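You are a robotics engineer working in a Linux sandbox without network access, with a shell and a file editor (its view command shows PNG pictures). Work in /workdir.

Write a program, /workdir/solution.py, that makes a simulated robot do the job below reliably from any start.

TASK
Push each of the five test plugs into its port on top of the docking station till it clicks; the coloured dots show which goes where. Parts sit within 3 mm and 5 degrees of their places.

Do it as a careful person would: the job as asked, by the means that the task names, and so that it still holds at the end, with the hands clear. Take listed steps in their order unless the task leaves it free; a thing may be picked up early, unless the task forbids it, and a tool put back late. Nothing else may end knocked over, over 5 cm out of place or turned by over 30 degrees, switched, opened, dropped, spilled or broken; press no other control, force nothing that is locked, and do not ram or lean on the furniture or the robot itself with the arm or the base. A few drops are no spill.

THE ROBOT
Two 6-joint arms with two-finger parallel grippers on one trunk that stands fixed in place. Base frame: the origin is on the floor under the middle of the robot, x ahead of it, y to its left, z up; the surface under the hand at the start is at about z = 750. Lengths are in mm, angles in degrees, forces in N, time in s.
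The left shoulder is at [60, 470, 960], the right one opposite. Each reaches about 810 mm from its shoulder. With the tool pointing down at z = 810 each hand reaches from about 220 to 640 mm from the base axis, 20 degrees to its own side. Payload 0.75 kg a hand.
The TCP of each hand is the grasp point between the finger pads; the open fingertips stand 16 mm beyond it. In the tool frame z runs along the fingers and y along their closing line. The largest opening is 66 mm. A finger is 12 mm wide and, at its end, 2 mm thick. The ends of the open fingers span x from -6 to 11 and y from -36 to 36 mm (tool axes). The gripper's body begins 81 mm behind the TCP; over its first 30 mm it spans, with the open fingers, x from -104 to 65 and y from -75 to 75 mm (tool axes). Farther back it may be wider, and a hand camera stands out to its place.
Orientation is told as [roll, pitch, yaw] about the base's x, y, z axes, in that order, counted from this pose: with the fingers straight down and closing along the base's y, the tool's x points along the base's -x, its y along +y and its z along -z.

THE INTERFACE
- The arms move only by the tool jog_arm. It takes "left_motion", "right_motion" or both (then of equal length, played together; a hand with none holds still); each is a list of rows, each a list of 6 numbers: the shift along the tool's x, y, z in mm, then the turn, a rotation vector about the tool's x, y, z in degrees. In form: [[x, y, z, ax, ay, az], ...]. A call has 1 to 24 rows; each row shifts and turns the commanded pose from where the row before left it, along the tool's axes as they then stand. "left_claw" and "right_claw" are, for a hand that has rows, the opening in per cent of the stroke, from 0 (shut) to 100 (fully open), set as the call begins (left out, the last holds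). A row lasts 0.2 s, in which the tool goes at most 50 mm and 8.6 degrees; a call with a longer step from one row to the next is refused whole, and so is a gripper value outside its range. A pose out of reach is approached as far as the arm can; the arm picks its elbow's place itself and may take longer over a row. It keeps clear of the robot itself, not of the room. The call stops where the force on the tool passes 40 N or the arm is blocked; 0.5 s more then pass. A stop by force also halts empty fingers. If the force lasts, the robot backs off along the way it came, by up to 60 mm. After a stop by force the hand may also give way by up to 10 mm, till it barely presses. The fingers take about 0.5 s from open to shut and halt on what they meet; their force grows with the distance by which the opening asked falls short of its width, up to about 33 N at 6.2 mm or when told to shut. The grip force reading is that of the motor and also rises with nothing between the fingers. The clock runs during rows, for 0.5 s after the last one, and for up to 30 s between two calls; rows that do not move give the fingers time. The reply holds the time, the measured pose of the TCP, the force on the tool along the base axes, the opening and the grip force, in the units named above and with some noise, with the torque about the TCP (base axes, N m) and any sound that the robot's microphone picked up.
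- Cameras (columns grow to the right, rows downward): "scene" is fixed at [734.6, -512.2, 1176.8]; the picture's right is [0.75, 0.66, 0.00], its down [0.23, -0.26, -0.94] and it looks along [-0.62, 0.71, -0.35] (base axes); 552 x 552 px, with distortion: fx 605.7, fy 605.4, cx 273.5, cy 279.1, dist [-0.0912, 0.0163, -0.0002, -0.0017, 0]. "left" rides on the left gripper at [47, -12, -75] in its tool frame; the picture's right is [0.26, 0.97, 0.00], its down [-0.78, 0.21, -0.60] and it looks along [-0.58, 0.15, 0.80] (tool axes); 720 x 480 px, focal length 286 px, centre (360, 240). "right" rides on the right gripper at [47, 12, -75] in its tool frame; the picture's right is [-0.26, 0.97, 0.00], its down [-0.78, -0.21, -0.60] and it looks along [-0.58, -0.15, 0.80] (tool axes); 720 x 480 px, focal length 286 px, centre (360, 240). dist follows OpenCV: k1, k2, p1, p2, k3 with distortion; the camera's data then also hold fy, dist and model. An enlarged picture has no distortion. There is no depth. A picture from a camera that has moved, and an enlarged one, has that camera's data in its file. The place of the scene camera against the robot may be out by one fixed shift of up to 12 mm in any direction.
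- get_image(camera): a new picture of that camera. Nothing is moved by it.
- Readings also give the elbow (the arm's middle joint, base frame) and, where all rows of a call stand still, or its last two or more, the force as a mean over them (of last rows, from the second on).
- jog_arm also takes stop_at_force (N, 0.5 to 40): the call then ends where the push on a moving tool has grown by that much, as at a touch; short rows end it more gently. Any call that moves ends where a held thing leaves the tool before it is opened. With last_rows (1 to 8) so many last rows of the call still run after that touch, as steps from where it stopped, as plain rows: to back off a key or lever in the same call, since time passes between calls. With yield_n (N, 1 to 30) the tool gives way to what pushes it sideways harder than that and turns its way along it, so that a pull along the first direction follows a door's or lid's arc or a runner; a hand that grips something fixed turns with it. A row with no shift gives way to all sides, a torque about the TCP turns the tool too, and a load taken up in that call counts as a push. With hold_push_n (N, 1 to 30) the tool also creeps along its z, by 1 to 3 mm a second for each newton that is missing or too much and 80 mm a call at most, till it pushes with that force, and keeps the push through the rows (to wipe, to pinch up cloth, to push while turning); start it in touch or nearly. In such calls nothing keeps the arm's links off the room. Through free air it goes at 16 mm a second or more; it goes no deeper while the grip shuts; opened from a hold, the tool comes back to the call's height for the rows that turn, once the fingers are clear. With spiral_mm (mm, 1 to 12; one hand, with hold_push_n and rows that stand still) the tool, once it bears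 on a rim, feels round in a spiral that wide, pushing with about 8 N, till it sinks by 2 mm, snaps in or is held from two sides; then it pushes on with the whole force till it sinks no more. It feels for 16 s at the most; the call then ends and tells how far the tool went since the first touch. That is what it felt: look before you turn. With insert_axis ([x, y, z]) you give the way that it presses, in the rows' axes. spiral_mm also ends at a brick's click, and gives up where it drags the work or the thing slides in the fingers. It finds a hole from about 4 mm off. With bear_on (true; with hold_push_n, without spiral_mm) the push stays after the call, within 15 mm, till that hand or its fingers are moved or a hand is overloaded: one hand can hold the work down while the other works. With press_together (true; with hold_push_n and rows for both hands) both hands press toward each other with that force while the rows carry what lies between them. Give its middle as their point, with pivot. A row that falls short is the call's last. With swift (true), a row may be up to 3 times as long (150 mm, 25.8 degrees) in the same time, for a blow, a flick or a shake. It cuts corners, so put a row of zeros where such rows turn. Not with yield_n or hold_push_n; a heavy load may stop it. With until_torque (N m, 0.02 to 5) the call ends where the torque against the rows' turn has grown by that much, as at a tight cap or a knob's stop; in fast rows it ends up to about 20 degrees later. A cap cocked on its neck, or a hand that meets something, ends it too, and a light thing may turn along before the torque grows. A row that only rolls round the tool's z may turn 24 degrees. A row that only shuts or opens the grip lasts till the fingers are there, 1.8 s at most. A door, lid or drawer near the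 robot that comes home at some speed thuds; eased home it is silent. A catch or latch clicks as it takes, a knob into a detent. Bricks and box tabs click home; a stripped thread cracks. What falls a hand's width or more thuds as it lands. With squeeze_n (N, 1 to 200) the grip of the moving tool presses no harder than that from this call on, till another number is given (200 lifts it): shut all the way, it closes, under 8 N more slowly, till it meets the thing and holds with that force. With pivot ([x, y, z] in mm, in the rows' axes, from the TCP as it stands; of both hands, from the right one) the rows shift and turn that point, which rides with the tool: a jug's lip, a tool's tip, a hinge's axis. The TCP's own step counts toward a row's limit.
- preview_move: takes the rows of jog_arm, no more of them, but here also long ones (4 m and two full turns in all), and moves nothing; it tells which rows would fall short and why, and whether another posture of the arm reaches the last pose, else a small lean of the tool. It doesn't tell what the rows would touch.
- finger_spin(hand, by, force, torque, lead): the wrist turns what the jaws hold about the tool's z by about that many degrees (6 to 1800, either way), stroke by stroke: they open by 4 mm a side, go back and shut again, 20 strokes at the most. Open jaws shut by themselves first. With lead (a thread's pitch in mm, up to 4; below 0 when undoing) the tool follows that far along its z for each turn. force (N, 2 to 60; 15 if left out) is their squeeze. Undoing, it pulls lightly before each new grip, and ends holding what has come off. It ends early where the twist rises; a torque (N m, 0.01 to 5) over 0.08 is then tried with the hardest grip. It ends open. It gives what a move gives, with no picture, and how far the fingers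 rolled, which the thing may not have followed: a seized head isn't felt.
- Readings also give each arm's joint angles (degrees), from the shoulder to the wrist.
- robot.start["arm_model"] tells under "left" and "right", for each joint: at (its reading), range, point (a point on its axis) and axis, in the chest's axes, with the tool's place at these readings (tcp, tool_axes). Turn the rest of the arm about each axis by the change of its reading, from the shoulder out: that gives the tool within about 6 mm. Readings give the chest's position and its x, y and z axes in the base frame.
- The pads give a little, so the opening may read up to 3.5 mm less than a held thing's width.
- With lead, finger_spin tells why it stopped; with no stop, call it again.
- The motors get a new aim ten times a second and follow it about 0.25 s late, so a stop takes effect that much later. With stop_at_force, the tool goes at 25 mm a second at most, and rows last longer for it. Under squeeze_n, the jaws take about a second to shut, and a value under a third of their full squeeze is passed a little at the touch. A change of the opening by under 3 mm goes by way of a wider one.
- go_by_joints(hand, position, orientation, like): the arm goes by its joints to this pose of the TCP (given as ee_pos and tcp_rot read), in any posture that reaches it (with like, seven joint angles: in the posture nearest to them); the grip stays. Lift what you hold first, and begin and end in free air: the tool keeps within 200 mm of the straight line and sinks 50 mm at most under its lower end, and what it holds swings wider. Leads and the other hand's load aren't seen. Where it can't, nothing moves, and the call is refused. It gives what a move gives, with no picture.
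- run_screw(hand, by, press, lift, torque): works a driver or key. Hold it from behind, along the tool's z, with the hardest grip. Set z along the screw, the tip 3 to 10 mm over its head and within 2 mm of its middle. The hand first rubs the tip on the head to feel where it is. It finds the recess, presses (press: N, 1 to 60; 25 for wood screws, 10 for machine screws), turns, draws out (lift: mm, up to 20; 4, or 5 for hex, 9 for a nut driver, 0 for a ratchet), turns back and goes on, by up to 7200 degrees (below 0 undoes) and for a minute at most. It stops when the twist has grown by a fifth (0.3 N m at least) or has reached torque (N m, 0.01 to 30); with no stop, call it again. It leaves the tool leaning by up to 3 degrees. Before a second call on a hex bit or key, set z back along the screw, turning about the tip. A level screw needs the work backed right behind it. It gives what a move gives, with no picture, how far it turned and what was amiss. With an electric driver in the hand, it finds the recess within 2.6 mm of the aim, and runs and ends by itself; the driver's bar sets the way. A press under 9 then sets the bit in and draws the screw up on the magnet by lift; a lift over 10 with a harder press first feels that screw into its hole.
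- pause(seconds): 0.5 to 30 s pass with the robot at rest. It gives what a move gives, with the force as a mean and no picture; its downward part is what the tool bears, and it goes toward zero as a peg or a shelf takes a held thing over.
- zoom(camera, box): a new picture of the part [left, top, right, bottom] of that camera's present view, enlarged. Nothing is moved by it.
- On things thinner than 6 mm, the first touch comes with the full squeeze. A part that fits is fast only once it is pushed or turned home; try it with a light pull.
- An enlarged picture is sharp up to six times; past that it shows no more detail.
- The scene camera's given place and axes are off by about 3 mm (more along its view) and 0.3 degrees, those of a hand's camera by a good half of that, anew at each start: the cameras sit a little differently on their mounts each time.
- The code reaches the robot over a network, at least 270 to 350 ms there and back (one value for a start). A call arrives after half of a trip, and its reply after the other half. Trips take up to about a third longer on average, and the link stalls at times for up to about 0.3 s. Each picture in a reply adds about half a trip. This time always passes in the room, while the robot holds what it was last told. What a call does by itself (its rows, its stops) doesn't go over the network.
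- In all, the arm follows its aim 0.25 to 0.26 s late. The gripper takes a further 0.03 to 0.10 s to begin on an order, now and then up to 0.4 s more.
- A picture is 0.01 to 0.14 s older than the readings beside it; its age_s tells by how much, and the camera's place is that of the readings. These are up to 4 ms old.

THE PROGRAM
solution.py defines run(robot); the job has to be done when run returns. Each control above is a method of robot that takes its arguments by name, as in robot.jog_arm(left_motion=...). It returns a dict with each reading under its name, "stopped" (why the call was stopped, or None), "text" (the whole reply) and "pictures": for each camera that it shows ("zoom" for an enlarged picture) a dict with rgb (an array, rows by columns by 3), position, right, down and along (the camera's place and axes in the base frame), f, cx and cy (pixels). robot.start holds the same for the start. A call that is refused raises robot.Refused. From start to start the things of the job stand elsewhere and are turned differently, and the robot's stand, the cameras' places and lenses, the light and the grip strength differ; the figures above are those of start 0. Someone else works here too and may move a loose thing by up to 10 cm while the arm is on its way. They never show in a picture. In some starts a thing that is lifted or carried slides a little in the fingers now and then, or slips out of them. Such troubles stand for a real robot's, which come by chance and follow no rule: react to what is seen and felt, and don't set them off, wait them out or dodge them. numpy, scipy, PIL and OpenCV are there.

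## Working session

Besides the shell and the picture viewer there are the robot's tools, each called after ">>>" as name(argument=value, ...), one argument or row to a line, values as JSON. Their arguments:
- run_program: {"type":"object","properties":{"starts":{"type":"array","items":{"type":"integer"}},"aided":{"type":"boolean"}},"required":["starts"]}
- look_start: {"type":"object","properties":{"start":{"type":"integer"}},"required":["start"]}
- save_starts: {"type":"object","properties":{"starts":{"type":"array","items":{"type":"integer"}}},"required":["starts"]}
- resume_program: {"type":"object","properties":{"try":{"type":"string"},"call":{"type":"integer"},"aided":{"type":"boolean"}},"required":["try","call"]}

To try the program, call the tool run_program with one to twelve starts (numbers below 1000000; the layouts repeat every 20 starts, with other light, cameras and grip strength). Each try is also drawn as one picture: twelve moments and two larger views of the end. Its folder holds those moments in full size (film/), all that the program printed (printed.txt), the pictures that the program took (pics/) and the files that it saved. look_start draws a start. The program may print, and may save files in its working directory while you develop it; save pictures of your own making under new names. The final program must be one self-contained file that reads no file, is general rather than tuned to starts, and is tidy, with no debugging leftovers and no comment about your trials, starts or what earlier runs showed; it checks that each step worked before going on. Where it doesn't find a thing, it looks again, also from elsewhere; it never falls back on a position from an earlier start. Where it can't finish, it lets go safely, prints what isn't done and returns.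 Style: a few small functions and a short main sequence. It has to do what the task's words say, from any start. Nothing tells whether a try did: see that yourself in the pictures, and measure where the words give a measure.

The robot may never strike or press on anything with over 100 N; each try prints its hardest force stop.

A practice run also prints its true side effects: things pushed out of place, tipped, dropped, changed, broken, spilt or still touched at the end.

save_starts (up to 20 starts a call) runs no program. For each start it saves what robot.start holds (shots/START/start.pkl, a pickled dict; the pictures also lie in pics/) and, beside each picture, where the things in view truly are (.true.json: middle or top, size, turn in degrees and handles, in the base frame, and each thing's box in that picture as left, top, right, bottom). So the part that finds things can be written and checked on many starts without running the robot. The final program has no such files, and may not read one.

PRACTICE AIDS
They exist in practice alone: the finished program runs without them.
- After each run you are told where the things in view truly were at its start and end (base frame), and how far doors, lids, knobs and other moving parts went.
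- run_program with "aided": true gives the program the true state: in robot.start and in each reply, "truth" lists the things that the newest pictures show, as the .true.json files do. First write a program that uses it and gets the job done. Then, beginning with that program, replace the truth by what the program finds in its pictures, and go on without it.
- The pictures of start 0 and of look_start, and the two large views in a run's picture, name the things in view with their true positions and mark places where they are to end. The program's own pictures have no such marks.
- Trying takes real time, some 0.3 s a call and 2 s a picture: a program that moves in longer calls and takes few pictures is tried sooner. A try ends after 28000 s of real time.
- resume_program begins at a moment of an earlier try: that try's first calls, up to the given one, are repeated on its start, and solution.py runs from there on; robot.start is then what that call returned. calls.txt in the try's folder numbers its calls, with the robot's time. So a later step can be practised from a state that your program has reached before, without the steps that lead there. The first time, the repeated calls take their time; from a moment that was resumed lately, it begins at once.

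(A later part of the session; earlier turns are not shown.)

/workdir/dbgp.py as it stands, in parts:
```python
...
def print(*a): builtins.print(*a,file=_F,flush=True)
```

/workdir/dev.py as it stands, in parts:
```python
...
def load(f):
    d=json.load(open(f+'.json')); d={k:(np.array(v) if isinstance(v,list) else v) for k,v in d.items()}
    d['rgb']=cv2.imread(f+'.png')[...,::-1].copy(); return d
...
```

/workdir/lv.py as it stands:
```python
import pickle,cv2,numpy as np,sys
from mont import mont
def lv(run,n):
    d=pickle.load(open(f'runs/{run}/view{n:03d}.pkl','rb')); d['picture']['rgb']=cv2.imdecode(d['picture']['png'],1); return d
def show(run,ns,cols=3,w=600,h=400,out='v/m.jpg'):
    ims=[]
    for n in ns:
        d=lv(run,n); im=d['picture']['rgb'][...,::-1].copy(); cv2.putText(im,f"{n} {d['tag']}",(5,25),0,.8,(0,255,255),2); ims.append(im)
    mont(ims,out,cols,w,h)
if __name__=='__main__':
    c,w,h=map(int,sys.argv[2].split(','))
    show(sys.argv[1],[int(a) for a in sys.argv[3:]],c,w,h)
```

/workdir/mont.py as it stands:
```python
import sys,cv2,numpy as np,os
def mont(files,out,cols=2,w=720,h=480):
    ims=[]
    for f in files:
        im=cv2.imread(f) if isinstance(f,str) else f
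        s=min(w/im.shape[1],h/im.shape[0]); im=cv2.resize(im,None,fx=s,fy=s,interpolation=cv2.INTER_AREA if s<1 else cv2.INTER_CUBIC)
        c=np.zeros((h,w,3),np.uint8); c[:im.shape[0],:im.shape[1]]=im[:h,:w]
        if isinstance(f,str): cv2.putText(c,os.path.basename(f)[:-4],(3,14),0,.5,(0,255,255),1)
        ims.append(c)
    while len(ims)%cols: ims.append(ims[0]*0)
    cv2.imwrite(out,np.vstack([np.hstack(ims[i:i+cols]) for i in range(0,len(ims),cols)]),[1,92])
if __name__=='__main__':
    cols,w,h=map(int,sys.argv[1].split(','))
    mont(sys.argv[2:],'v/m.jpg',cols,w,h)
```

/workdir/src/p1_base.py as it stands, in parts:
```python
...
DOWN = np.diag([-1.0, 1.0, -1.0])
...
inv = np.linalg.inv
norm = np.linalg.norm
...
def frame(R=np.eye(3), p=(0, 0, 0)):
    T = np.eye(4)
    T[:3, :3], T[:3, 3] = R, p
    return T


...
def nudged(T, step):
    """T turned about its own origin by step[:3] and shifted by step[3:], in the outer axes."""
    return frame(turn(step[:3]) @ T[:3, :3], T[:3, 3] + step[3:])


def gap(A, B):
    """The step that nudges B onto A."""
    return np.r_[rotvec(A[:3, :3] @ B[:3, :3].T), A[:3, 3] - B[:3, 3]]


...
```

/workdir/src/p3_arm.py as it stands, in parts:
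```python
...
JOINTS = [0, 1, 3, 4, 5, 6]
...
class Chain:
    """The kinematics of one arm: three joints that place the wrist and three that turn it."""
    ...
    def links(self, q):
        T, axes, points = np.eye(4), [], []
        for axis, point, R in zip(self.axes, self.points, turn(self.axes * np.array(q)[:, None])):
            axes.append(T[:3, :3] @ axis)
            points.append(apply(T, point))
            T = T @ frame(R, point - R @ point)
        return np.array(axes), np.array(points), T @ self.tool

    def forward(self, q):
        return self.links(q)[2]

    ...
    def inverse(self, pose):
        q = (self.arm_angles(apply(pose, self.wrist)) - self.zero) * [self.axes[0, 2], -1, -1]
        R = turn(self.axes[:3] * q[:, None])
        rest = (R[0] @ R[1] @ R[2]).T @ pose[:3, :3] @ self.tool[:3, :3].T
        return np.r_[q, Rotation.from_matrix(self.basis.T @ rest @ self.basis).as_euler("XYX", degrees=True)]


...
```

>>> run_program(
  starts=[0,3],
)

```text
start 0: the program ran to its end; ended at 255 s after 185 calls; force stops 0; side effects: none; picture: runs/009_start0/film.png
truly, at the start (base frame, mm): red usb test plug middle [421.0, 27.0, 784.0], turned 1.0 degrees; yellow video test plug middle [241.0, 34.0, 768.0], turned -62.0 degrees; green network test plug middle [481.0, 89.0, 771.0], turned 102.0 degrees; blue charging test plug middle [341.0, 27.0, 783.0], turned 1.0 degrees; white audio test plug middle [331.0, 192.0, 755.0], turned 160.0 degrees; docking station middle [360.0, -145.0, 797.0], turned -90.0 degrees; test plug rack middle [381.0, 27.0, 761.0], turned 1.0 degrees; kitchen scale tare button middle [584.0, -240.0, 769.0], slid to -0.0 (shut 0.0, open 2.0); microfibre cloth middle [613.0, 88.0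, 753.0]; kitchen scale middle [670.0, -185.0, 759.0], turned -90.0 degrees; laptop bottom cover middle [610.0, 393.0, 752.0], turned -95.0 degrees
truly, at the end (base frame, mm): red usb test plug middle [421.0, 27.0, 784.0], turned 1.0 degrees; yellow video test plug middle [241.0, 34.0, 768.0], turned -62.0 degrees; green network test plug middle [481.0, 89.0, 771.0], turned 102.0 degrees; blue charging test plug middle [341.0, 27.0, 783.0], turned 1.0 degrees; white audio test plug middle [331.0, 192.0, 755.0], turned 160.0 degrees; bit holder cover middle [759.0, 473.0, 794.0], turned -90.0 degrees; laptop bottom cover middle [610.0, 393.0, 752.0], turned -95.0 degrees; mains adapter middle [788.0, 320.0, 765.0], turned -93.0 degrees; screwdriver bit holder middle [780.0, 537.0, 777.0], turned -90.0 degrees; boxed cooling stand middle [917.0, 428.0, 832.0], turned -90.0 degrees; kitchen scale middle [670.0, -185.0, 759.0], turned -90.0 degrees; contact cleaner can middle [877.0, 583.0, 812.0], turned 10.0 degrees; steel screw dish middle [750.0, 150.0, 765.0], turned -90.0 degrees; orange screwdriver middle [678.0, 680.0, 758.0], turned -7.0 degrees; flux jar lid middle [887.0, 636.0, 787.0], turned -90.0 degrees; flux jar middle [887.0, 636.0, 770.0], turned -90.0 degrees
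truly, parts that move: kitchen scale tare button slides from 0 (shut) to 2 (open) mm: -0 at the start, -0 to -0 on the way, -0 at the end; fume fan switch slides from 0 (shut) to 12 (open) mm: 0 at the start, 0 to 0 on the way, 0 at the end; fume fan rotor turns from 0 (shut) to 360 (open) degrees: -0 at the start, -0 to -0 on the way, -0 at the end

start 3: the program ran to its end; ended at 246 s after 185 calls; force stops 0; side effects: none; picture: runs/009_start3/film.png
truly, at the start (base frame, mm): red usb test plug middle [440.0, 28.0, 784.0], turned -6.0 degrees; yellow video test plug middle [369.0, 74.0, 758.0], turned 175.0 degrees; green network test plug middle [412.0, 136.0, 771.0], turned -101.0 degrees; blue charging test plug middle [360.0, 37.0, 783.0], turned -6.0 degrees; white audio test plug middle [261.0, -16.0, 755.0], turned 43.0 degrees; test plug rack middle [400.0, 32.0, 761.0], turned -6.0 degrees; docking station middle [360.0, -145.0, 797.0], turned -90.0 degrees; microfibre cloth middle [613.0, 88.0, 753.0]; laptop bottom cover middle [610.0, 393.0, 752.0], turned -95.0 degrees; steel screw dish middle [750.0, 150.0, 765.0], turned -90.0 degrees
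truly, at the end (base frame, mm): red usb test plug middle [440.0, 28.0, 784.0], turned -6.0 degrees; yellow video test plug middle [369.0, 74.0, 758.0], turned 175.0 degrees; green network test plug middle [412.0, 136.0, 771.0], turned -101.0 degrees; blue charging test plug middle [360.0, 37.0, 783.0], turned -6.0 degrees; white audio test plug middle [261.0, -16.0, 755.0], turned 43.0 degrees; bit holder cover middle [759.0, 473.0, 794.0], turned -90.0 degrees; laptop bottom cover middle [610.0, 393.0, 752.0], turned -95.0 degrees; mains adapter middle [788.0, 320.0, 765.0], turned -93.0 degrees; screwdriver bit holder middle [780.0, 537.0, 777.0], turned -90.0 degrees; kitchen scale tare button middle [584.0, -240.0, 769.0], slid to -0.0 (shut 0.0, open 2.0); boxed cooling stand middle [917.0, 428.0, 832.0], turned -90.0 degrees; kitchen scale middle [670.0, -185.0, 759.0], turned -90.0 degrees; cleaning toothbrush middle [729.0, 639.0, 758.0], turned 20.0 degrees; contact cleaner can middle [878.0, 583.0, 812.0], turned 10.0 degrees; loose rubber foot middle [716.0, 655.0, 753.0], turned 10.0 degrees; orange screwdriver's swivel cap middle [741.0, 672.0, 761.0], turned to 0.0 degrees (shut 0.0, open 360.0)
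truly, parts that move: kitchen scale tare button slides from 0 (shut) to 2 (open) mm: -0 at the start, -0 to -0 on the way, -0 at the end; fume fan switch slides from 0 (shut) to 12 (open) mm: 0 at the start, 0 to 0 on the way, 0 at the end; orange screwdriver's swivel cap turns from 0 (shut) to 360 (open) degrees: 0 at the start, 0 to 0 on the way, 0 at the end
```

```bash
cd /workdir && cat > t30.py <<'EOF'
import pickle,numpy as np,sys
np.set_printoptions(precision=2, suppress=True, linewidth=220)
L=pickle.load(open(f'runs/{sys.argv[1]}/log.pkl','rb'))
def tau(d):
    ax,pt,T=d['links']; return np.array([a@(np.cross(T[:3,3]-p,d['F'])/1000+d['T']) for a,p in zip(ax,pt)])
prev=None
for d in [d for d in L if d['hand']==sys.argv[2]][int(sys.argv[3]):int(sys.argv[4])]:
    print('%-6s'%d['what'],'e',d['qa']-d['q'],'dq',d['q']-(prev['q'] if prev else d['q']),'tau',tau(d))
    prev=d
EOF
cat runs/009_start0/dbg.txt; python3 t30.py 009_start0 left 0 64
```

```text
   0.0 left 405.08
   0.0 right 405.19
   0.0 left 503.4
   0.0 right 503.53
   0.0 left 505.19
   0.0 right 505.26
start  e [0. 0. 0. 0. 0. 0.] dq [0. 0. 0. 0. 0. 0.] tau [ 0.46  0.15  0.01  0.26 -0.09  0.01]
move   e [-0.2   0.6   0.18 -0.32  0.13 -0.23] dq [-17.14   1.95  26.76   0.42 -30.23 -39.46] tau [ 0.35 -1.68 -1.7   0.2  -0.22  0.05]
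wait   e [-0.15  0.42  0.13 -0.33  0.16  0.03] dq [-0.05  0.18  0.05  0.   -0.03 -0.26] tau [ 0.34 -0.65  0.11  0.14  0.3   0.02]
stair  e [-0.03  0.59  0.18 -0.25  0.09  0.14] dq [-0.04  0.08  0.08  0.    0.14 -0.04] tau [-0.03 -1.53 -2.04 -0.06 -0.39 -0.02]
stair  e [ 0.05  0.74  0.02 -0.29  0.45  0.27] dq [-0.01  0.1   0.28  0.11 -0.28 -0.06] tau [ 0.27 -1.02 -0.59  0.09  0.14 -0.02]
stair  e [ 0.27  0.58  0.24 -0.43  0.02  0.67] dq [-0.14  0.41 -0.1   0.21  0.5  -0.32] tau [-0.05 -0.64  0.17  0.03  0.23 -0.03]
stair  e [ 0.31  0.86 -0.09 -0.36  0.33  0.62] dq [ 0.03 -0.03  0.46  0.   -0.23  0.12] tau [-0.19 -1.02 -0.94 -0.08  0.03  0.  ]
stair  e [ 0.39  0.53  0.   -0.39  0.02  0.73] dq [ 0.    0.58  0.04  0.11  0.39 -0.04] tau [-0.14 -0.31  1.12 -0.12  0.71 -0.01]
stair  e [ 0.4   0.66  0.16 -0.31  0.08  0.74] dq [ 0.06  0.12 -0.03  0.    0.01  0.06] tau [-0.13 -0.77 -0.12 -0.16  0.51 -0.02]
stair  e [ 0.32  0.81  0.03 -0.26  0.31  0.18] dq [ 0.15  0.1   0.25  0.03 -0.16  0.64] tau [-0.17 -1.87 -2.15 -0.14 -0.29 -0.02]
stair  e [ 0.34  0.61  0.06 -0.31  0.13  0.24] dq [0.05 0.45 0.09 0.12 0.26 0.01] tau [-0.22 -0.73  0.28 -0.24  0.44 -0.05]
stair  e [ 0.31  0.81  0.07 -0.24  0.38  0.22] dq [ 0.11  0.05  0.12  0.01 -0.17  0.1 ] tau [-0.19 -1.52 -1.41 -0.15  0.02 -0.03]
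stair  e [ 0.24  0.6   0.15 -0.3   0.25  0.2 ] dq [0.14 0.46 0.04 0.13 0.2  0.09] tau [ 0.23 -1.13 -0.35  0.06  0.17 -0.01]
stair  e [ 0.17  0.34 -0.02 -0.47  0.14  0.27] dq [-0.01  0.02  0.05  0.1   0.04 -0.15] tau [ 0.33 -0.08  0.58  0.06  0.46 -0.05]
stair  e [ 0.1   0.08 -0.13 -0.44  0.06  0.15] dq [-0.    0.01 -0.02 -0.11  0.01  0.04] tau [ 0.21 -0.62 -0.57  0.11  0.07  0.01]
stair  e [ 0.07 -0.17 -0.2  -0.51 -0.17  0.12] dq [-0.05 -0.01 -0.05 -0.    0.16 -0.05] tau [0.23 1.3  3.19 0.05 1.26 0.03]
stair  e [ 0.08 -0.44 -0.29 -0.47 -0.16  0.08] dq [-0.08  0.03 -0.04 -0.12 -0.08 -0.03] tau [0.16 0.64 1.89 0.18 1.02 0.05]
stair  e [ 0.21 -0.65 -0.3  -0.53 -0.19  0.21] dq [-0.2  -0.04 -0.11 -0.02 -0.05 -0.2 ] tau [0.2  1.51 1.43 0.11 0.17 0.02]
stair  e [ 0.22 -0.89 -0.37 -0.37 -0.23  0.23] dq [-0.08 -0.01 -0.06 -0.23 -0.03 -0.09] tau [-0.16  1.86  1.36 -0.01  0.01  0.01]
stair  e [ 0.09 -1.1  -0.35 -0.46 -0.29 -0.  ] dq [ 0.06 -0.04 -0.14  0.01 -0.02  0.15] tau [0.46 2.16 1.88 0.16 0.05 0.  ]
stair  e [ 0.03 -1.35 -0.35 -0.42 -0.4  -0.1 ] dq [-0.02  0.   -0.13 -0.11  0.03  0.02] tau [ 0.31  2.17  1.27  0.26 -0.09  0.03]
stair  e [ 0.01 -1.43 -0.35 -0.47 -0.17  0.37] dq [-0.06 -0.18 -0.12 -0.03 -0.3  -0.55] tau [0.08 2.23 1.57 0.06 0.01 0.01]
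stair  e [ 0.13 -1.45 -0.24 -0.54 -0.21  0.48] dq [-0.19 -0.22 -0.24 -0.01 -0.04 -0.19] tau [ 0.44  1.73  0.54  0.24 -0.31  0.04]
stair  e [ 0.06 -1.61 -0.18 -0.5  -0.16  0.47] dq [-0.01 -0.09 -0.18 -0.11 -0.13 -0.07] tau [ 0.06  2.35  1.93  0.12 -0.    0.03]
stair  e [ 0.04 -1.35 -0.2  -0.47 -0.06  0.41] dq [-0.05 -0.51 -0.11 -0.1  -0.18 -0.01] tau [-0.01  1.38 -0.37  0.03 -0.71 -0.01]
stair  e [ 0.08 -1.55 -0.05 -0.44 -0.15  0.51] dq [-0.12 -0.05 -0.27 -0.11  0.02 -0.18] tau [ 0.14  1.58  0.48  0.19 -0.44  0.07]
stair  e [ 0.   -1.72 -0.03 -0.3  -0.25  0.04] dq [ 0.   -0.07 -0.15 -0.21  0.02  0.39] tau [ 0.16  1.65  0.65  0.15 -0.28  0.02]
stair  e [ 0.03 -1.71 -0.07 -0.38 -0.07  0.17] dq [-0.1  -0.26 -0.08  0.01 -0.25 -0.2 ] tau [ 0.14  1.84  0.75  0.11 -0.28  0.01]
stair  e [ 0.04 -1.5  -0.24 -0.46  0.04  0.19] dq [-0.09 -0.46  0.04  0.01 -0.18 -0.1 ] tau [ 0.15  1.79  0.59  0.13 -0.3   0.05]
rand2  e [ 0.35  0.54  0.34 -0.64  0.35  0.47] dq [ 0.35  0.69  0.66 -0.67  1.04  0.62] tau [-0.41 -1.69 -1.48 -0.2  -0.25 -0.04]
rand6  e [ 0.04 -0.3  -0.15 -0.   -0.3   0.02] dq [ 0.32  0.05  0.04  1.21 -0.99 -0.16] tau [-0.28  0.48  0.75 -0.27  0.41 -0.06]
rand1  e [ 0.15 -0.71 -0.38 -0.56  0.16  0.15] dq [ 0.03  0.03 -0.25 -0.77  0.02  0.04] tau [-0.49  1.98  2.8  -0.13  0.68  0.05]
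rand2  e [ 0.37 -1.38 -0.67 -0.51 -0.07  0.46] dq [ 0.02 -3.46 -2.1   0.56  0.06 -0.11] tau [ 0.29  2.04  1.45  0.07  0.19 -0.03]
rand2  e [-0.22  0.35  0.13 -0.51  0.87  0.1 ] dq [-0.09  5.51  0.36 -0.21  1.52  0.8 ] tau [ 0.23 -1.51 -1.32  0.23 -0.32  0.04]
rand1  e [-0.28 -1.85  0.38 -0.45  0.19 -0.25] dq [-0.85 -0.72  1.57 -0.91 -2.05 -0.38] tau [ 0.11 -0.26 -3.4   0.17 -1.98  0.07]
rand6  e [ 0.05 -1.4   0.09  0.03  0.49  0.22] dq [ 0.61 -0.56  0.19  0.24  0.98  0.5 ] tau [-0.66  0.9  -1.67 -0.4  -1.75 -0.02]
wait   e [ 0.02 -1.36  0.07  0.02  0.47  0.2 ] dq [ 0.03 -0.04  0.01  0.    0.03  0.03] tau [-0.33  1.   -0.98 -0.25 -1.33 -0.05]
rand6  e [ 0.27 -1.29  0.46 -0.4   0.21  0.09] dq [ 0.24 -0.96  0.87 -0.14  0.57 -0.81] tau [-0.27 -0.08 -3.57 -0.06 -2.5   0.05]
rand2  e [-0.18 -0.45 -0.37 -0.32 -0.3   0.37] dq [-0.17 -0.01 -0.08  0.   -1.51 -0.06] tau [0.18 1.3  2.89 0.14 1.47 0.03]
rand1  e [ 0.08 -1.63 -0.23  0.02  0.06 -0.15] dq [ 0.38 -1.38 -0.16  1.87  0.45 -0.49] tau [ 0.03  2.12  1.63 -0.07 -0.16  0.  ]
rand2  e [ 0.12  0.73 -0.64 -0.81  0.23  0.49] dq [-0.34  1.46 -0.49 -1.88  0.02 -0.27] tau [-0.04  0.62  3.1   0.1   1.84  0.03]
rand1  e [ 0.1  -1.62  0.33 -0.42  0.07  0.78] dq [-1.11 -0.79  0.88  1.77 -0.37  0.15] tau [ 0.04 -0.05 -3.54 -0.05 -2.19 -0.08]
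rand3  e [ 0.17  0.52 -0.46 -0.44  0.39  0.43] dq [ 1.19  0.97 -0.15 -0.75  0.06  1.41] tau [-0.26  1.07  4.   -0.07  1.94 -0.01]
rand1  e [-0.01 -1.56 -0.24 -0.32  0.22 -0.05] dq [-0.08 -1.37 -0.11 -0.67  1.29 -0.7 ] tau [ 0.17  1.76  0.69  0.19 -0.58  0.05]
rand2  e [ 0.27  0.73 -0.47 -0.54  0.36  0.09] dq [ 0.43  0.42 -1.58 -0.65  0.75 -0.13] tau [-0.57  0.71  3.87 -0.09  2.04  0.06]
wait   e [ 0.22  0.65 -0.44 -0.54  0.41  0.05] dq [ 0.05  0.09 -0.03 -0.   -0.05  0.05] tau [-0.19  0.74  2.95  0.04  1.5   0.04]
rand1  e [-0.25  0.45  0.86  0.01 -0.69  0.07] dq [-0.37  0.9   0.07  0.98 -1.37  0.55] tau [-0.2  -1.3  -1.37 -0.17 -0.11 -0.04]
rand1  e [ 0.23  0.77 -0.44 -0.52  0.03  0.15] dq [ 0.03  0.69 -1.04 -1.95  0.62  2.01] tau [-0.42  0.8   3.66 -0.06  1.9   0.02]
wait   e [ 0.19  0.71 -0.28 -0.41 -0.08  0.07] dq [ 0.04  0.06 -0.16 -0.11  0.11  0.08] tau [-0.11  0.25  3.06  0.08  1.74  0.01]
rand1  e [ 0.13 -1.33  0.29 -0.13 -0.15  0.03] dq [ 0.01 -1.51  0.96  1.84 -0.02 -2.91] tau [ 0.03 -0.28 -3.52 -0.05 -2.07 -0.  ]
rand1  e [-0.05 -1.2   0.15 -0.42  0.02  0.05] dq [-0.27 -0.14  0.42 -0.31 -0.69 -0.74] tau [ 0.11 -0.11 -3.63  0.13 -2.17  0.03]
wait   e [-0.02 -1.11  0.01 -0.42  0.17  0.09] dq [-0.04 -0.09  0.14  0.   -0.15 -0.04] tau [ 0.5  -0.12 -3.18  0.36 -1.88  0.08]
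rand2  e [ 0.05  0.09  0.2  -0.2  -0.13  0.46] dq [ 0.01 -0.02  1.06  0.31  0.07  1.18] tau [ 0.15 -0.85 -2.12 -0.04 -0.83 -0.04]
wait   e [ 0.05  0.09  0.1  -0.2  -0.13  0.46] dq [ 0.    0.01  0.1  -0.   -0.    0.  ] tau [ 0.15 -0.67 -2.01 -0.03 -0.84 -0.05]
rand6  e [-0.24  0.31 -0.08 -0.18 -0.46 -0.26] dq [-0.37  1.11 -1.48 -0.66 -0.34 -0.1 ] tau [0.14 0.42 2.96 0.12 1.99 0.01]
rand1  e [ 0.08 -1.74  0.81  0.01 -0.33  0.06] dq [ 0.47 -2.42 -0.    1.76  0.53 -0.55] tau [-0.66  0.67 -1.8  -0.41 -1.74 -0.05]
rand3  e [ 0.2   0.35  0.72 -0.44 -0.12  0.26] dq [ 0.21  2.12  3.05 -0.24 -0.57  0.3 ] tau [-0.13 -1.29 -0.99  0.04 -0.    0.02]
rand2  e [-0.19 -0.47 -0.67 -0.18 -0.1   0.01] dq [-0.05  0.09 -4.07  0.36 -0.   -0.8 ] tau [0.41 1.33 2.26 0.12 1.03 0.  ]
rand1  e [ 0.08  0.02  0.24 -0.43  0.19  0.22] dq [ 0.54 -0.01  1.84 -1.52  3.16  1.84] tau [-0.15 -0.58 -2.62 -0.02 -1.65  0.01]
rand3  e [ 0.02 -1.39  0.26 -0.14 -0.53  0.25] dq [-0.68 -1.67 -0.01  0.19 -0.92  0.05] tau [ 0.32  0.87 -1.43  0.11 -1.22 -0.01]
move   e [ 0.18  0.43 -0.78 -0.3  -0.05  0.31] dq [  1.17  21.02 -27.68   0.62 -13.74  -1.02] tau [ 0.03  0.65  3.67 -0.05  2.62  0.01]
wait   e [ 0.2   0.37 -0.66 -0.48 -0.01  0.53] dq [-0.03  0.06 -0.12  0.18 -0.04 -0.22] tau [ 0.06  0.76  3.67 -0.02  2.55  0.01]
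stair  e [ 0.21  0.57 -0.44 -0.34  0.32  0.41] dq [ 0.06  0.05 -0.1  -0.07 -0.26  0.19] tau [-0.52 -1.65 -0.26 -0.15  0.53 -0.01]
stair  e [ 0.28  0.4  -0.28 -0.38 -0.02  0.55] dq [ 0.01  0.41 -0.03  0.12  0.42 -0.06] tau [-0.04  0.46  3.15 -0.09  2.01 -0.01]
```

```bash
cd /workdir && cat > t31.py <<'EOF'
import pickle,numpy as np,sys
np.set_printoptions(precision=2, suppress=True, linewidth=220)
for run in ('009_start0','009_start3'):
  L=pickle.load(open(f'runs/{run}/log.pkl','rb'))
  for hand in ('left','right'):
    D=[d for d in L if d['hand']==hand]
    e=np.array([d['qa']-d['q'] for d in D]); q=np.array([d['q'] for d in D]); dq=np.diff(q,axis=0,prepend=q[:1])
    seg=np.cumsum([d['what']=='move' for d in D]); w=np.array([d['what'] for d in D])
    for s in (1,2,3):
        m=(seg==s)&(w!='wait')
        up=np.array([np.median(e[m&(dq[:,j]>0.3),j]) for j in range(6)]); dn=np.array([np.median(e[m&(dq[:,j]<-0.3),j]) for j in range(6)])
        su=np.array([np.std(e[m&(dq[:,j]>0.3),j]) for j in range(6)]); sd=np.array([np.std(e[m&(dq[:,j]<-0.3),j]) for j in range(6)])
        print(run,hand,s,'half',(up-dn)/2,'mid',(up+dn)/2,'sd',(su+sd)/2, 'q',q[m][0].round())
EOF
python3 t31.py; python3 t30.py 009_start0 left 124 190 | cut -c1-100
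```

```text
009_start0 left 1 half [0.14 1.   0.41 0.15 0.19 0.09] mid [-0.06 -0.44 -0.14 -0.31  0.01  0.11] sd [0.14 0.15 0.2  0.17 0.28 0.2 ] q [ 23.   6. 107.   0.  66.   0.]
009_start0 left 2 half [0.15 1.19 0.26 0.18 0.06 0.13] mid [ 0.03 -0.83  0.19 -0.41 -0.02  0.29] sd [0.08 0.09 0.26 0.16 0.21 0.21] q [24. 27. 80.  0. 54. -0.]
009_start0 left 3 half [ 0.21  1.1   0.38 -0.03 -0.06  0.02] mid [-0.03 -1.19 -0.08 -1.01 -0.05  0.59] sd [0.09 0.14 0.29 0.36 0.23 0.36] q [ 7. 33. 78.  1. 24. -1.]
009_start0 right 1 half [0.14 0.87 0.3  0.16 0.26 0.17] mid [ 0.12 -0.11 -0.29 -0.74  0.36  0.4 ] sd [0.1  0.15 0.29 0.14 0.3  0.24] q [ 22.   8. 107.   1.  66.  -0.]
009_start0 right 2 half [0.11 1.08 0.31 0.16 0.27 0.08] mid [ 0.21 -0.57 -0.29 -0.81  0.23  0.48] sd [0.09 0.12 0.19 0.19 0.24 0.29] q [24. 27. 79.  1. 54. -0.]
009_start0 right 3 half [ 0.17  1.19  0.22 -0.13  0.03 -0.1 ] mid [ 0.06 -0.97 -0.4  -2.06  0.28  1.13] sd [0.07 0.14 0.33 0.34 0.26 0.36] q [ 6. 33. 78.  2. 24. -1.]
009_start3 left 1 half [0.14 0.97 0.27 0.16 0.33 0.18] mid [ 0.09 -0.25 -0.23 -0.5   0.18  0.35] sd [0.14 0.15 0.22 0.13 0.2  0.25] q [ 23.   8. 107.   0.  67.   0.]
009_start3 left 2 half [0.17 1.25 0.27 0.06 0.18 0.19] mid [ 0.11 -0.68 -0.19 -0.55  0.08  0.32] sd [0.1  0.14 0.3  0.2  0.28 0.17] q [24. 26. 79.  0. 55.  0.]
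009_start3 left 3 half [ 0.21  1.22  0.4   0.03  0.17 -0.02] mid [ 0.06 -0.93 -0.32 -1.51  0.14  0.83] sd [0.08 0.08 0.14 0.43 0.25 0.43] q [ 7. 32. 78.  1. 24. -1.]
009_start3 right 1 half [0.14 0.89 0.54 0.19 0.17 0.14] mid [ 0.22 -0.4  -0.08 -0.83  0.04  0.56] sd [0.09 0.16 0.22 0.14 0.18 0.16] q [ 22.   8. 107.   1.  67.  -0.]
009_start3 right 2 half [0.16 1.16 0.35 0.08 0.07 0.2 ] mid [ 0.03 -0.84 -0.16 -0.84  0.08  0.61] sd [0.06 0.08 0.35 0.17 0.23 0.27] q [24. 27. 79.  1. 55.  0.]
009_start3 right 3 half [ 0.14  1.18  0.39 -0.17  0.11 -0.09] mid [-0.02 -1.17 -0.25 -1.89  0.13  1.21] sd [0.08 0.14 0.23 0.38 0.21 0.35] q [ 7. 33. 78.  2. 24. -1.]
rand2  e [ 0.37  0.59 -0.97 -0.68  0.62  0.62] dq [0. 0. 0. 0. 0. 0.] tau [-0.28  1.67  4.54 -0.02  
move   e [-0.22 -0.15  0.12 -1.32 -0.47  0.74] dq [-16.82   5.09  -0.35   0.82 -29.03  -1.26] tau [-
wait   e [-0.19 -0.23  0.18 -1.37 -0.45  0.81] dq [-0.03  0.08 -0.06  0.05 -0.02 -0.06] tau [ 0.78 -
stair  e [-0.08 -0.09  0.15 -1.38 -0.01  0.99] dq [-0.04  0.11  0.16  0.08 -0.37 -0.11] tau [ 0.58  
stair  e [-0.04 -0.12  0.49 -1.15 -0.07  0.97] dq [ 0.04  0.27 -0.22 -0.15  0.14  0.1 ] tau [ 0.17 -
stair  e [ 0.04  0.07  0.45 -1.58  0.13  1.29] dq [-0.01  0.07  0.17  0.5  -0.13 -0.25] tau [-0.33 -
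stair  e [ 0.16  0.1   0.5  -1.57  0.1   1.45] dq [-0.04  0.22  0.07  0.07  0.11 -0.08] tau [-0.62 -
stair  e [ 0.18 -0.08  0.65 -1.63 -0.21  1.37] dq [ 0.06  0.43 -0.02  0.13  0.39  0.16] tau [-0.52 -
stair  e [ 0.18  0.02  0.36 -1.53 -0.06  1.08] dq [ 0.07  0.15  0.42 -0.02 -0.08  0.37] tau [ 0.25 -
stair  e [ 0.19 -0.1   0.45 -1.19 -0.29  0.77] dq [ 0.07  0.36  0.03 -0.26  0.31  0.39] tau [-0.22 -
stair  e [ 0.08  0.12  0.09 -0.86  0.22  0.48] dq [ 0.18  0.04  0.49 -0.26 -0.43  0.36] tau [-0.32 -
stair  e [ 0.1   0.36 -0.11 -1.05  0.43  0.67] dq [ 0.05  0.01  0.33  0.26 -0.14 -0.12] tau [-0.22 -
stair  e [-0.02  0.33  0.04 -0.52  0.27  0.1 ] dq [ 0.2   0.28 -0.03 -0.45  0.24  0.65] tau [-0.56 -
stair  e [-0.12  0.05 -0.1  -0.48 -0.27 -0.04] dq [ 0.03  0.04  0.01 -0.11  0.46  0.06] tau [-0.25 -
stair  e [-0.22 -0.21 -0.21 -0.28 -0.24 -0.39] dq [ 0.03  0.01 -0.01 -0.28 -0.1   0.27] tau [0.3  0.
stair  e [-0.23 -0.45 -0.36 -0.68  0.1  -0.1 ] dq [-0.06 -0.01  0.03  0.32 -0.41 -0.36] tau [-0.17  
stair  e [-0.26 -0.69 -0.45 -0.82 -0.03  0.14] dq [-0.05 -0.01 -0.04  0.06  0.05 -0.32] tau [ 0.47  
stair  e [-0.22 -0.96 -0.52 -0.91  0.34  0.33] dq [-0.12  0.02 -0.06  0.02 -0.45 -0.27] tau [ 0.01  
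stair  e [-0.13 -1.22 -0.58 -1.16  0.2   0.84] dq [-0.16  0.01 -0.06  0.18  0.06 -0.58] tau [0.53 1.
stair  e [-0.17 -1.44 -0.17 -1.27 -0.33  0.83] dq [-0.04 -0.02 -0.53  0.04  0.46 -0.06] tau [ 0.46  
stair  e [-0.18 -1.72 -0.17 -1.46  0.08  1.13] dq [-0.06  0.02 -0.13  0.11 -0.49 -0.38] tau [ 0.34  
stair  e [-0.09 -1.92 -0.17 -0.9  -0.16  0.3 ] dq [-0.17 -0.05 -0.12 -0.64  0.16  0.76] tau [-0.73  
stair  e [-0.16 -2.11 -0.36 -0.66  0.07  0.03] dq [-0.01 -0.06  0.06 -0.31 -0.3   0.19] tau [ 0.11  
stair  e [-0.19 -2.2  -0.35 -0.97 -0.21  0.27] dq [-0.04 -0.16 -0.14  0.23  0.2  -0.31] tau [ 0.12  
stair  e [-0.24 -2.16 -0.6  -0.85  0.06  0.26] dq [-0.03 -0.28  0.13 -0.19 -0.34 -0.07] tau [ 0.14  
stair  e [-0.11 -2.3  -0.59 -1.21  0.13  0.89] dq [-0.2  -0.11 -0.14  0.29 -0.14 -0.7 ] tau [ 0.71  
stair  e [-0.12 -2.52  0.1  -1.22 -0.48  0.73] dq [-0.07 -0.03 -0.81 -0.07  0.54  0.09] tau [ 0.29  
stair  e [-0.1  -2.58  0.01 -1.49 -0.38  1.11] dq [-0.09 -0.19 -0.03  0.2  -0.17 -0.46] tau [ 0.06  
stair  e [-0.09 -2.36 -0.03 -1.58 -0.41  1.24] dq [-0.08 -0.46 -0.09  0.01 -0.05 -0.2 ] tau [ 0.6   
rand3  e [-0.02 -0.03  0.49 -0.6   0.06  0.04] dq [-0.07  0.19  1.38 -0.64 -0.28  1.45] tau [-0.59 -
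rand6  e [ 0.03 -2.35  0.36 -0.9  -0.23  0.36] dq [ 0.55 -0.    0.09 -0.97 -0.   -0.6 ] tau [-0.62  
rand6  e [-0.23 -0.2   0.32 -0.97  0.11  0.51] dq [-0.84 -0.01  0.34  1.82  1.4  -0.68] tau [ 0.14 -
rand6  e [ 0.03 -1.52 -0.58 -1.28 -0.19  0.76] dq [-0.01 -0.01 -2.28  0.99 -0.02  0.03] tau [-0.13  
rand6  e [ 0.36 -1.19  0.43 -2.03  0.05  1.51] dq [ 0.46 -0.05  0.84 -0.51 -0.49  0.28] tau [-0.08 -
rand2  e [-0.07 -0.52  0.58 -1.04 -0.19  0.88] dq [-0.01 -0.04  0.4   0.7  -0.88  2.06] tau [ 0.61 -
rand3  e [ 0.23 -1.98  0.54 -1.35 -0.31  0.32] dq [-0.05  0.02  0.29 -1.12 -0.48 -2.31] tau [-0.15 -
rand2  e [ 0.13  0.29  0.3  -0.95  0.05  0.63] dq [ 0.87  0.8   0.66 -0.09  0.32  0.87] tau [-0.13 -
rand1  e [ 0.2  -0.47 -0.75 -1.39 -0.02  0.81] dq [ 0.56  0.07 -0.67  0.12  0.01 -1.02] tau [-0.6   
wait   e [ 0.2  -0.47 -0.59 -1.3  -0.08  0.8 ] dq [ 0.    0.   -0.16 -0.09  0.06  0.01] tau [-0.31  
rand2  e [-0.01 -1.75  0.04 -0.97  0.32  0.93] dq [ 0.03 -0.01  1.83  1.4   0.16  2.26] tau [-0.05  
rand2  e [-0.24 -1.37 -0.81 -1.    0.11  0.1 ] dq [-1.12 -0.07 -1.15 -1.97 -0.07 -0.63] tau [-0.18  
wait   e [-0.21 -1.37 -0.71 -1.05  0.11  0.16] dq [-0.03  0.   -0.1   0.05 -0.   -0.06] tau [0.   2.
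rand6  e [ 0.06 -2.21 -0.14 -1.01 -0.06  0.51] dq [-0.03 -1.84 -0.21  0.82  0.53 -0.21] tau [ 0.22  
wait   e [ 0.04 -2.16 -0.19 -1.05  0.14  0.47] dq [ 0.02 -0.05  0.04  0.04 -0.2   0.04] tau [ 0.35  
rand2  e [-0.29 -0.17 -0.38 -1.17  0.31  0.77] dq [-0.07 -0.07  0.56  0.5   0.06  1.97] tau [ 0.07 -
wait   e [-0.27 -0.19 -0.38 -1.22  0.24  0.82] dq [-0.02  0.03  0.01  0.05  0.07 -0.06] tau [ 0.64 -
rand6  e [ 0.21 -0.07 -0.57 -1.35 -0.03  0.65] dq [ 0.68  0.03 -1.82 -2.05  0.04 -1.27] tau [-0.22  
rand3  e [-0.16 -0.45  0.1  -1.32  0.18  0.79] dq [-0.29  0.01  1.41 -0.99 -0.14 -1.22] tau [-0.32 -
rand3  e [-0.24 -1.44 -0.52 -0.52  0.01  0.18] dq [-0.86 -0.05 -2.02  2.45 -0.96  1.25] tau [ 0.8   
rand1  e [ 0.39 -1.84  0.36 -1.72  0.02  1.03] dq [ 0.35  0.05  0.    1.76 -0.41 -2.35] tau [-0.23 -
rand1  e [ 0.03 -0.31  0.   -1.09  0.38  0.3 ] dq [ 0.36  1.55 -0.33 -1.35  1.5  -0.03] tau [-0.55  
rand3  e [ 0.16 -2.65  0.6  -1.01 -0.22  0.55] dq [ 1.09  0.07  1.09  0.37 -1.45 -0.65] tau [-0.33  
wait   e [ 0.14 -2.61  0.55 -0.96 -0.21  0.49] dq [ 0.03 -0.04  0.05 -0.05 -0.01  0.06] tau [-0.85  
rand6  e [-0.37 -0.57 -0.04 -0.95  0.19  0.39] dq [-1.21  0.02  0.9  -2.65  1.65  3.96] tau [ 0.35  
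rand3  e [ 0.03 -1.37  0.16 -0.73  0.36 -0.07] dq [ 0.54 -0.08  0.87  0.06  0.02 -1.5 ] tau [-0.14 -
rand1  e [-0.24 -1.21  0.28 -1.06  0.01  0.55] dq [-0.97  0.    0.24  0.16 -0.96 -1.3 ] tau [ 0.18 -
wait   e [-0.23 -1.2   0.24 -0.82 -0.06  0.35] dq [-0.01 -0.01  0.04 -0.24  0.07  0.2 ] tau [ 0.09 -
rand3  e [ 0.25  0.35 -0.39 -1.34  0.45  1.28] dq [ 0.75  0.22  0.    1.89 -0.    0.07] tau [-0.01 -
rand3  e [ 0.13 -0.21 -0.45 -1.51 -0.15  1.2 ] dq [ 0.18 -0.01 -1.93  0.01  0.49  1.63] tau [-0.39  
rand2  e [-0.25 -1.05  0.36 -1.06  0.19  0.59] dq [-1.38  0.04  2.8   0.16  0.7  -1.15] tau [ 0.08 -
rand6  e [ 0.12 -1.81 -0.18 -0.88 -0.45  0.58] dq [ 0.   -0.03 -1.82 -0.18 -0.58  0.93] tau [ 0.13  
wait   e [ 0.07 -1.74 -0.16 -0.77 -0.32  0.45] dq [ 0.06 -0.06 -0.02 -0.1  -0.12  0.13] tau [-0.38  
```

```bash
cd /workdir && cat > t32.py <<'EOF'
exec(open('ld.py').read())
for run in ('009_start0','009_start3'):
  L=pickle.load(open(f'runs/{run}/log.pkl','rb'))
  st=pickle.load(open(f'shots/{run.split("start")[1]}/start.pkl','rb'))
  for hand in ('left','right'):
    ch=Chain(st['arm_model'][hand], frame(np.array(st["chest axes"]).T, st["chest position"]))
    D=[d for d in L if d['hand']==hand]
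    q=np.array([d['q'] for d in D]); J=np.array([d['joints'] for d in D])[:,JOINTS]
    print(run,hand,'q-J mean',(q-J).mean(0),'sd',(q-J).std(0))
    w=np.array([d['what'] for d in D]); seg=np.cumsum(w=='move')
    q=J+(q-J).mean(0)
    dq=np.diff(q,axis=0,prepend=q[:1])
    print('  wait dq sd',dq[w=='wait'].std(0))
    A0=D[0]['aim']
    rel=[inv(A0)@d['aim'] for d in D]
    m=(abs(dq)>0.35)&(w!='wait')[:,None]
    def E(x): 
        B=nudged(A0,x[:6]); return np.array([ch.inverse(B@r) for r in rel])-q
    def res(x):
        e=E(x); S=np.tile(x[6:12],(len(e),1)); S[:,1]+=x[12]*(seg>1)
        return ((e-np.sign(dq)*S)[m])
    f=least_squares(res,np.zeros(13),loss='soft_l1',f_scale=.2)
    B=nudged(A0,f.x[:6])
    print('  C',f.x[:6],'start aim',B[:3,3],Rotation.from_matrix(B[:3,:3]@DOWN).as_euler('xyz',degrees=True),'S',f.x[6:])
    e=E(f.x)
    for s in (1,2,3):
        mm=(seg==s)&(w!='wait')
        up=np.array([np.median(e[mm&(dq[:,j]>0.3),j]) for j in range(6)]); dn=np.array([np.median(e[mm&(dq[:,j]<-0.3),j]) for j in range(6)])
        su=np.array([np.std(e[mm&(dq[:,j]>0.3),j]) for j in range(6)]); sd=np.array([np.std(e[mm&(dq[:,j]<-0.3),j]) for j in range(6)])
        print('    ',s,'half',(up-dn)/2,'mid',(up+dn)/2,'sd',(su+sd)/2)
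EOF
python3 t32.py
```

```text
009_start0 left q-J mean [-0.02  0.01 -0.02  0.01 -0.   -0.03] sd [0.03 0.04 0.06 0.07 0.06 0.08]
  wait dq sd [0.03 0.06 0.11 0.05 0.05 0.07]
  C [-0.22  0.58 -0.19  0.72  0.02 -2.31] start aim [ 350.82  229.52 1082.29] [ 0.28  0.98 -0.2 ] S [ 0.16  1.01  0.35  0.09  0.1   0.07 -0.11]
     1 half [0.05 0.99 0.39 0.18 0.18 0.14] mid [-0.09  0.   -0.1   0.18 -0.06 -0.3 ] sd [0.14 0.15 0.2  0.16 0.27 0.21]
     2 half [0.14 1.22 0.27 0.2  0.07 0.09] mid [-0.   -0.38  0.16  0.15 -0.1  -0.08] sd [0.1  0.09 0.24 0.15 0.24 0.19]
     3 half [ 0.18  1.12  0.35 -0.13 -0.05  0.06] mid [ 0.05 -0.56 -0.15 -0.35 -0.09  0.1 ] sd [0.09 0.16 0.28 0.32 0.27 0.35]
009_start0 right q-J mean [-0.    0.04 -0.07  0.01  0.03 -0.01] sd [0.03 0.04 0.05 0.07 0.06 0.09]
  wait dq sd [0.05 0.08 0.09 0.08 0.1  0.08]
  C [ 0.72  0.39  0.1  -0.72  0.17  1.09] start aim [ 341.88  -88.43 1000.99] [0.02 0.89 0.1 ] S [ 0.17  0.87  0.27  0.12  0.2   0.04 -0.11]
     1 half [0.17 0.85 0.29 0.19 0.32 0.15] mid [-0.08  0.08 -0.04  0.14 -0.1  -0.29] sd [0.1  0.14 0.28 0.13 0.25 0.23]
     2 half [0.12 1.06 0.29 0.18 0.26 0.07] mid [ 0.11 -0.4  -0.01  0.23 -0.02 -0.09] sd [0.12 0.12 0.19 0.22 0.17 0.31]
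     3 half [ 0.2   1.12  0.22 -0.07 -0.06 -0.07] mid [ 0.   -0.51 -0.17 -0.37 -0.08  0.02] sd [0.08 0.16 0.32 0.34 0.26 0.34]
009_start3 left q-J mean [-0.02 -0.01  0.03  0.01 -0.02 -0.02] sd [0.03 0.04 0.05 0.08 0.05 0.09]
  wait dq sd [0.05 0.06 0.09 0.09 0.11 0.1 ]
  C [-0.43  0.5  -0.13 -0.59  0.17 -1.48] start aim [ 376.61  181.37 1000.02] [-0.04  0.9  -0.23] S [ 0.18  0.99  0.33  0.05  0.21  0.06 -0.03]
     1 half [0.15 0.99 0.32 0.17 0.32 0.19] mid [-0.04  0.03  0.03  0.1  -0.   -0.25] sd [0.13 0.15 0.22 0.12 0.19 0.26]
     2 half [0.15 1.21 0.29 0.06 0.22 0.19] mid [-0.05 -0.44  0.09  0.23 -0.12 -0.18] sd [0.11 0.13 0.27 0.19 0.26 0.16]
     3 half [ 0.18  1.23  0.36 -0.12  0.11 -0.11] mid [ 0.02 -0.48 -0.13 -0.27 -0.06  0.01] sd [0.07 0.06 0.15 0.41 0.25 0.44]
009_start3 right q-J mean [ 0.01  0.02 -0.04 -0.01  0.02  0.01] sd [0.04 0.04 0.05 0.08 0.06 0.09]
  wait dq sd [0.06 0.05 0.08 0.07 0.07 0.06]
  C [ 0.61  0.76  0.28 -0.69 -0.92  1.06] start aim [ 273.21  -98.12 1072.46] [0.01 1.06 0.19] S [ 0.15  0.88  0.45  0.09  0.15  0.06 -0.15]
     1 half [0.13 0.89 0.47 0.14 0.1  0.17] mid [-0.02 -0.04  0.06  0.11 -0.02 -0.31] sd [0.11 0.17 0.21 0.16 0.19 0.16]
     2 half [0.13 1.18 0.45 0.09 0.13 0.18] mid [-0.05 -0.52  0.01  0.28 -0.04 -0.2 ] sd [0.08 0.1  0.23 0.17 0.2  0.23]
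     3 half [ 0.17  1.22  0.45 -0.13  0.14 -0.14] mid [ 0.02 -0.57 -0.14 -0.42  0.06  0.15] sd [0.09 0.14 0.23 0.34 0.21 0.35]
```

```bash
cd /workdir && cat > t33.py <<'EOF'
exec(open('ld.py').read())
for run in ('009_start0','009_start3'):
  L=pickle.load(open(f'runs/{run}/log.pkl','rb'))
  st=pickle.load(open(f'shots/{run.split("start")[1]}/start.pkl','rb'))
  for hand in ('left','right'):
    ch=Chain(st['arm_model'][hand], frame(np.array(st["chest axes"]).T, st["chest position"]))
    D=[d for d in L if d['hand']==hand]
    q=np.array([d['q'] for d in D])
    w=np.array([d['what'] for d in D]); seg=np.cumsum(w=='move')
    dq=np.diff(q,axis=0,prepend=q[:1])
    A0=D[0]['aim']; rel=[inv(A0)@d['aim'] for d in D]
    B=frame(DOWN,A0[:3,3])
    print(run,hand,A0[:3,3],st[hand+'_tcp_rot'],st[hand+'_force'])
    e=np.array([ch.inverse(B@r) for r in rel])-q
    print('   e0',e[0])
    for s in (1,2,3):
        mm=(seg==s)&(w!='wait')
        up=np.array([np.median(e[mm&(dq[:,j]>0.3),j]) for j in range(6)]); dn=np.array([np.median(e[mm&(dq[:,j]<-0.3),j]) for j in range(6)])
        qq=q[mm].mean(0); mid=(up+dn)/2
        print('    ',s,'half',(up-dn)/2,'mid',mid,'cart',gap(ch.forward(qq+mid),ch.forward(qq)), 'r',norm((ch.links(qq)[1][4]-ch.shoulder)[:2]).round())
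EOF
python3 t33.py; python3 - <<'EOF'
import pickle
for i in range(20):
    s=pickle.load(open(f'/workdir/shots/{i}/start.pkl','rb')); print(i,s['left_ee_pos'],s['left_tcp_rot'],s['right_ee_pos'],s['right_tcp_rot'])
EOF
```

```text
009_start0 left [ 350.1  229.5 1084.6] [0.5, 0.4, 0.0] [-0.5, -1.2, -0.3]
   e0 [-0.07 -0.44  0.55  0.13 -0.74 -0.05]
     1 half [0.14 1.03 0.39 0.15 0.18 0.09] mid [-0.1  -0.49  0.03  0.04 -0.67 -0.06] cart [-0.46 -1.03  0.06  2.45 -0.44  2.98] r 370.0
     2 half [0.15 1.22 0.27 0.18 0.04 0.13] mid [ 0.01 -0.93  0.24 -0.05 -0.53  0.16] cart [-0.5  -1.11  0.14  1.09 -0.41  7.98] r 480.0
     3 half [ 0.21  1.12  0.34 -0.01 -0.06  0.01] mid [-0.02 -1.15 -0.13 -0.21 -0.52  0.18] cart [-0.13 -1.8   0.08  2.74  0.22 14.93] r 494.0
009_start0 right [342.6 -88.6 999.9] [-0.7, 0.5, 0.0] [-0.4, 0.3, -0.3]
   e0 [-0.01 -0.67  1.06  0.02 -1.25 -0.  ]
     1 half [0.14 0.9  0.32 0.16 0.27 0.18] mid [-0.05 -0.21  0.34 -0.23 -0.9   0.05] cart [ 0.1  -0.79 -0.    1.64 -0.43 -0.27] r 369.0
     2 half [0.13 1.1  0.32 0.16 0.27 0.08] mid [ 0.1  -0.83  0.33 -0.25 -0.85  0.2 ] cart [ 0.39 -1.3  -0.03  1.48  0.87  6.83] r 479.0
     3 half [ 0.18  1.22  0.2  -0.14  0.05 -0.14] mid [-0.02 -0.96 -0.   -0.73 -0.7   0.3 ] cart [-0.28 -1.7   0.02  2.59 -1.05 12.22] r 494.0
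009_start3 left [ 377.2  181.2 1001.5] [0.4, 0.4, -0.1] [1.1, -0.5, 0.0]
   e0 [-0.01 -0.39  0.56  0.03 -0.73  0.09]
     1 half [0.14 0.99 0.27 0.16 0.33 0.18] mid [ 0.03 -0.43  0.17 -0.26 -0.57  0.29] cart [-0.1  -0.86  0.16  1.43  0.12  1.91] r 369.0
     2 half [0.17 1.26 0.25 0.06 0.18 0.2 ] mid [ 0.04 -0.95  0.2  -0.32 -0.6   0.29] cart [-0.35 -1.32  0.15  1.66 -0.12  8.49] r 479.0
     3 half [ 0.2   1.24  0.35  0.06  0.19 -0.05] mid [-0.01 -1.08  0.04 -0.93 -0.52  0.55] cart [ 0.3  -1.61  0.06  2.06  1.25 12.92] r 494.0
009_start3 right [ 273.9  -97.2 1071.4] [-0.6, 0.3, -0.1] [-0.1, 0.4, 0.0]
   e0 [-0.02 -0.52  0.74  0.04 -0.9  -0.11]
     1 half [0.14 0.93 0.52 0.2  0.18 0.14] mid [ 0.15 -0.26  0.14 -0.35 -0.79  0.2 ] cart [ 0.05 -0.97  0.09  2.04  0.63  0.97] r 370.0
     2 half [0.15 1.17 0.33 0.08 0.06 0.2 ] mid [ 0.01 -0.79 -0.11 -0.29 -0.57  0.32] cart [ 0.43 -1.41 -0.21  2.93  0.51  8.83] r 480.0
     3 half [ 0.14  1.2   0.38 -0.16  0.13 -0.1 ] mid [ 0.03 -0.91 -0.32 -0.79 -0.41  0.56] cart [-0.16 -1.66 -0.09  3.22 -0.49 13.29] r 494.0
0 [350.1, 229.5, 1084.6] [0.5, 0.4, 0.0] [342.6, -88.6, 999.9] [-0.7, 0.5, 0.0]
1 [277.5, 85.9, 1053.0] [0.5, 0.3, -0.1] [326.5, -136.5, 1001.4] [-0.5, 0.4, 0.0]
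2 [358.3, 216.3, 1056.0] [0.3, 0.4, -0.1] [332.6, -121.1, 1001.1] [-0.5, 0.4, 0.1]
3 [377.2, 181.2, 1001.5] [0.4, 0.4, -0.1] [273.9, -97.2, 1071.4] [-0.6, 0.3, -0.1]
4 [369.8, 391.6, 1095.8] [0.2, 0.5, 0.0] [289.7, 0.2, 1033.3] [-0.8, 0.3, 0.1]
5 [309.4, 350.9, 1110.7] [0.2, 0.4, -0.1] [353.8, -18.8, 999.0] [-0.8, 0.4, 0.0]
6 [280.8, 74.7, 1073.5] [0.6, 0.3, 0.0] [294.5, -196.9, 1116.2] [-0.3, 0.2, 0.0]
7 [404.3, 231.0, 1001.5] [0.4, 0.4, -0.1] [337.0, -106.9, 1001.2] [-0.5, 0.3, 0.1]
8 [334.9, 250.6, 1036.2] [0.3, 0.4, 0.0] [285.5, -52.9, 1072.3] [-0.6, 0.3, 0.0]
9 [326.1, 138.6, 1001.4] [0.5, 0.4, -0.1] [339.9, -99.0, 999.7] [-0.7, 0.5, 0.2]
10 [360.2, 212.8, 1029.7] [0.5, 0.5, -0.1] [333.0, -121.4, 1045.7] [-0.5, 0.2, -0.1]
11 [367.3, 200.5, 1044.7] [0.4, 0.4, -0.1] [281.9, -68.1, 1054.8] [-0.7, 0.3, 0.1]
12 [340.4, 97.9, 1030.2] [0.5, 0.5, -0.1] [379.3, -176.1, 1000.5] [-0.4, 0.6, 0.0]
13 [430.8, 241.1, 1000.8] [0.4, 0.6, -0.1] [328.5, -131.7, 1001.3] [-0.5, 0.3, 0.1]
14 [406.5, 272.9, 1024.0] [0.3, 0.5, 0.0] [337.5, -107.2, 1046.2] [-0.6, 0.4, 0.0]
15 [279.0, 79.5, 1073.2] [0.8, 0.4, -0.1] [354.7, -222.3, 1070.3] [-0.4, 0.5, 0.0]
16 [314.3, 164.2, 1077.4] [0.5, 0.4, 0.0] [344.5, -80.5, 999.2] [-0.7, 0.5, 0.1]
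17 [339.4, 98.9, 1000.3] [0.6, 0.5, 0.0] [317.2, -157.0, 1028.8] [-0.3, 0.3, 0.1]
18 [359.0, 213.8, 1066.5] [0.4, 0.5, -0.1] [343.3, -85.8, 999.7] [-0.7, 0.5, 0.1]
19 [349.7, 230.1, 1069.7] [0.4, 0.4, -0.1] [350.7, -44.9, 999.1] [-0.7, 0.3, 0.0]
```

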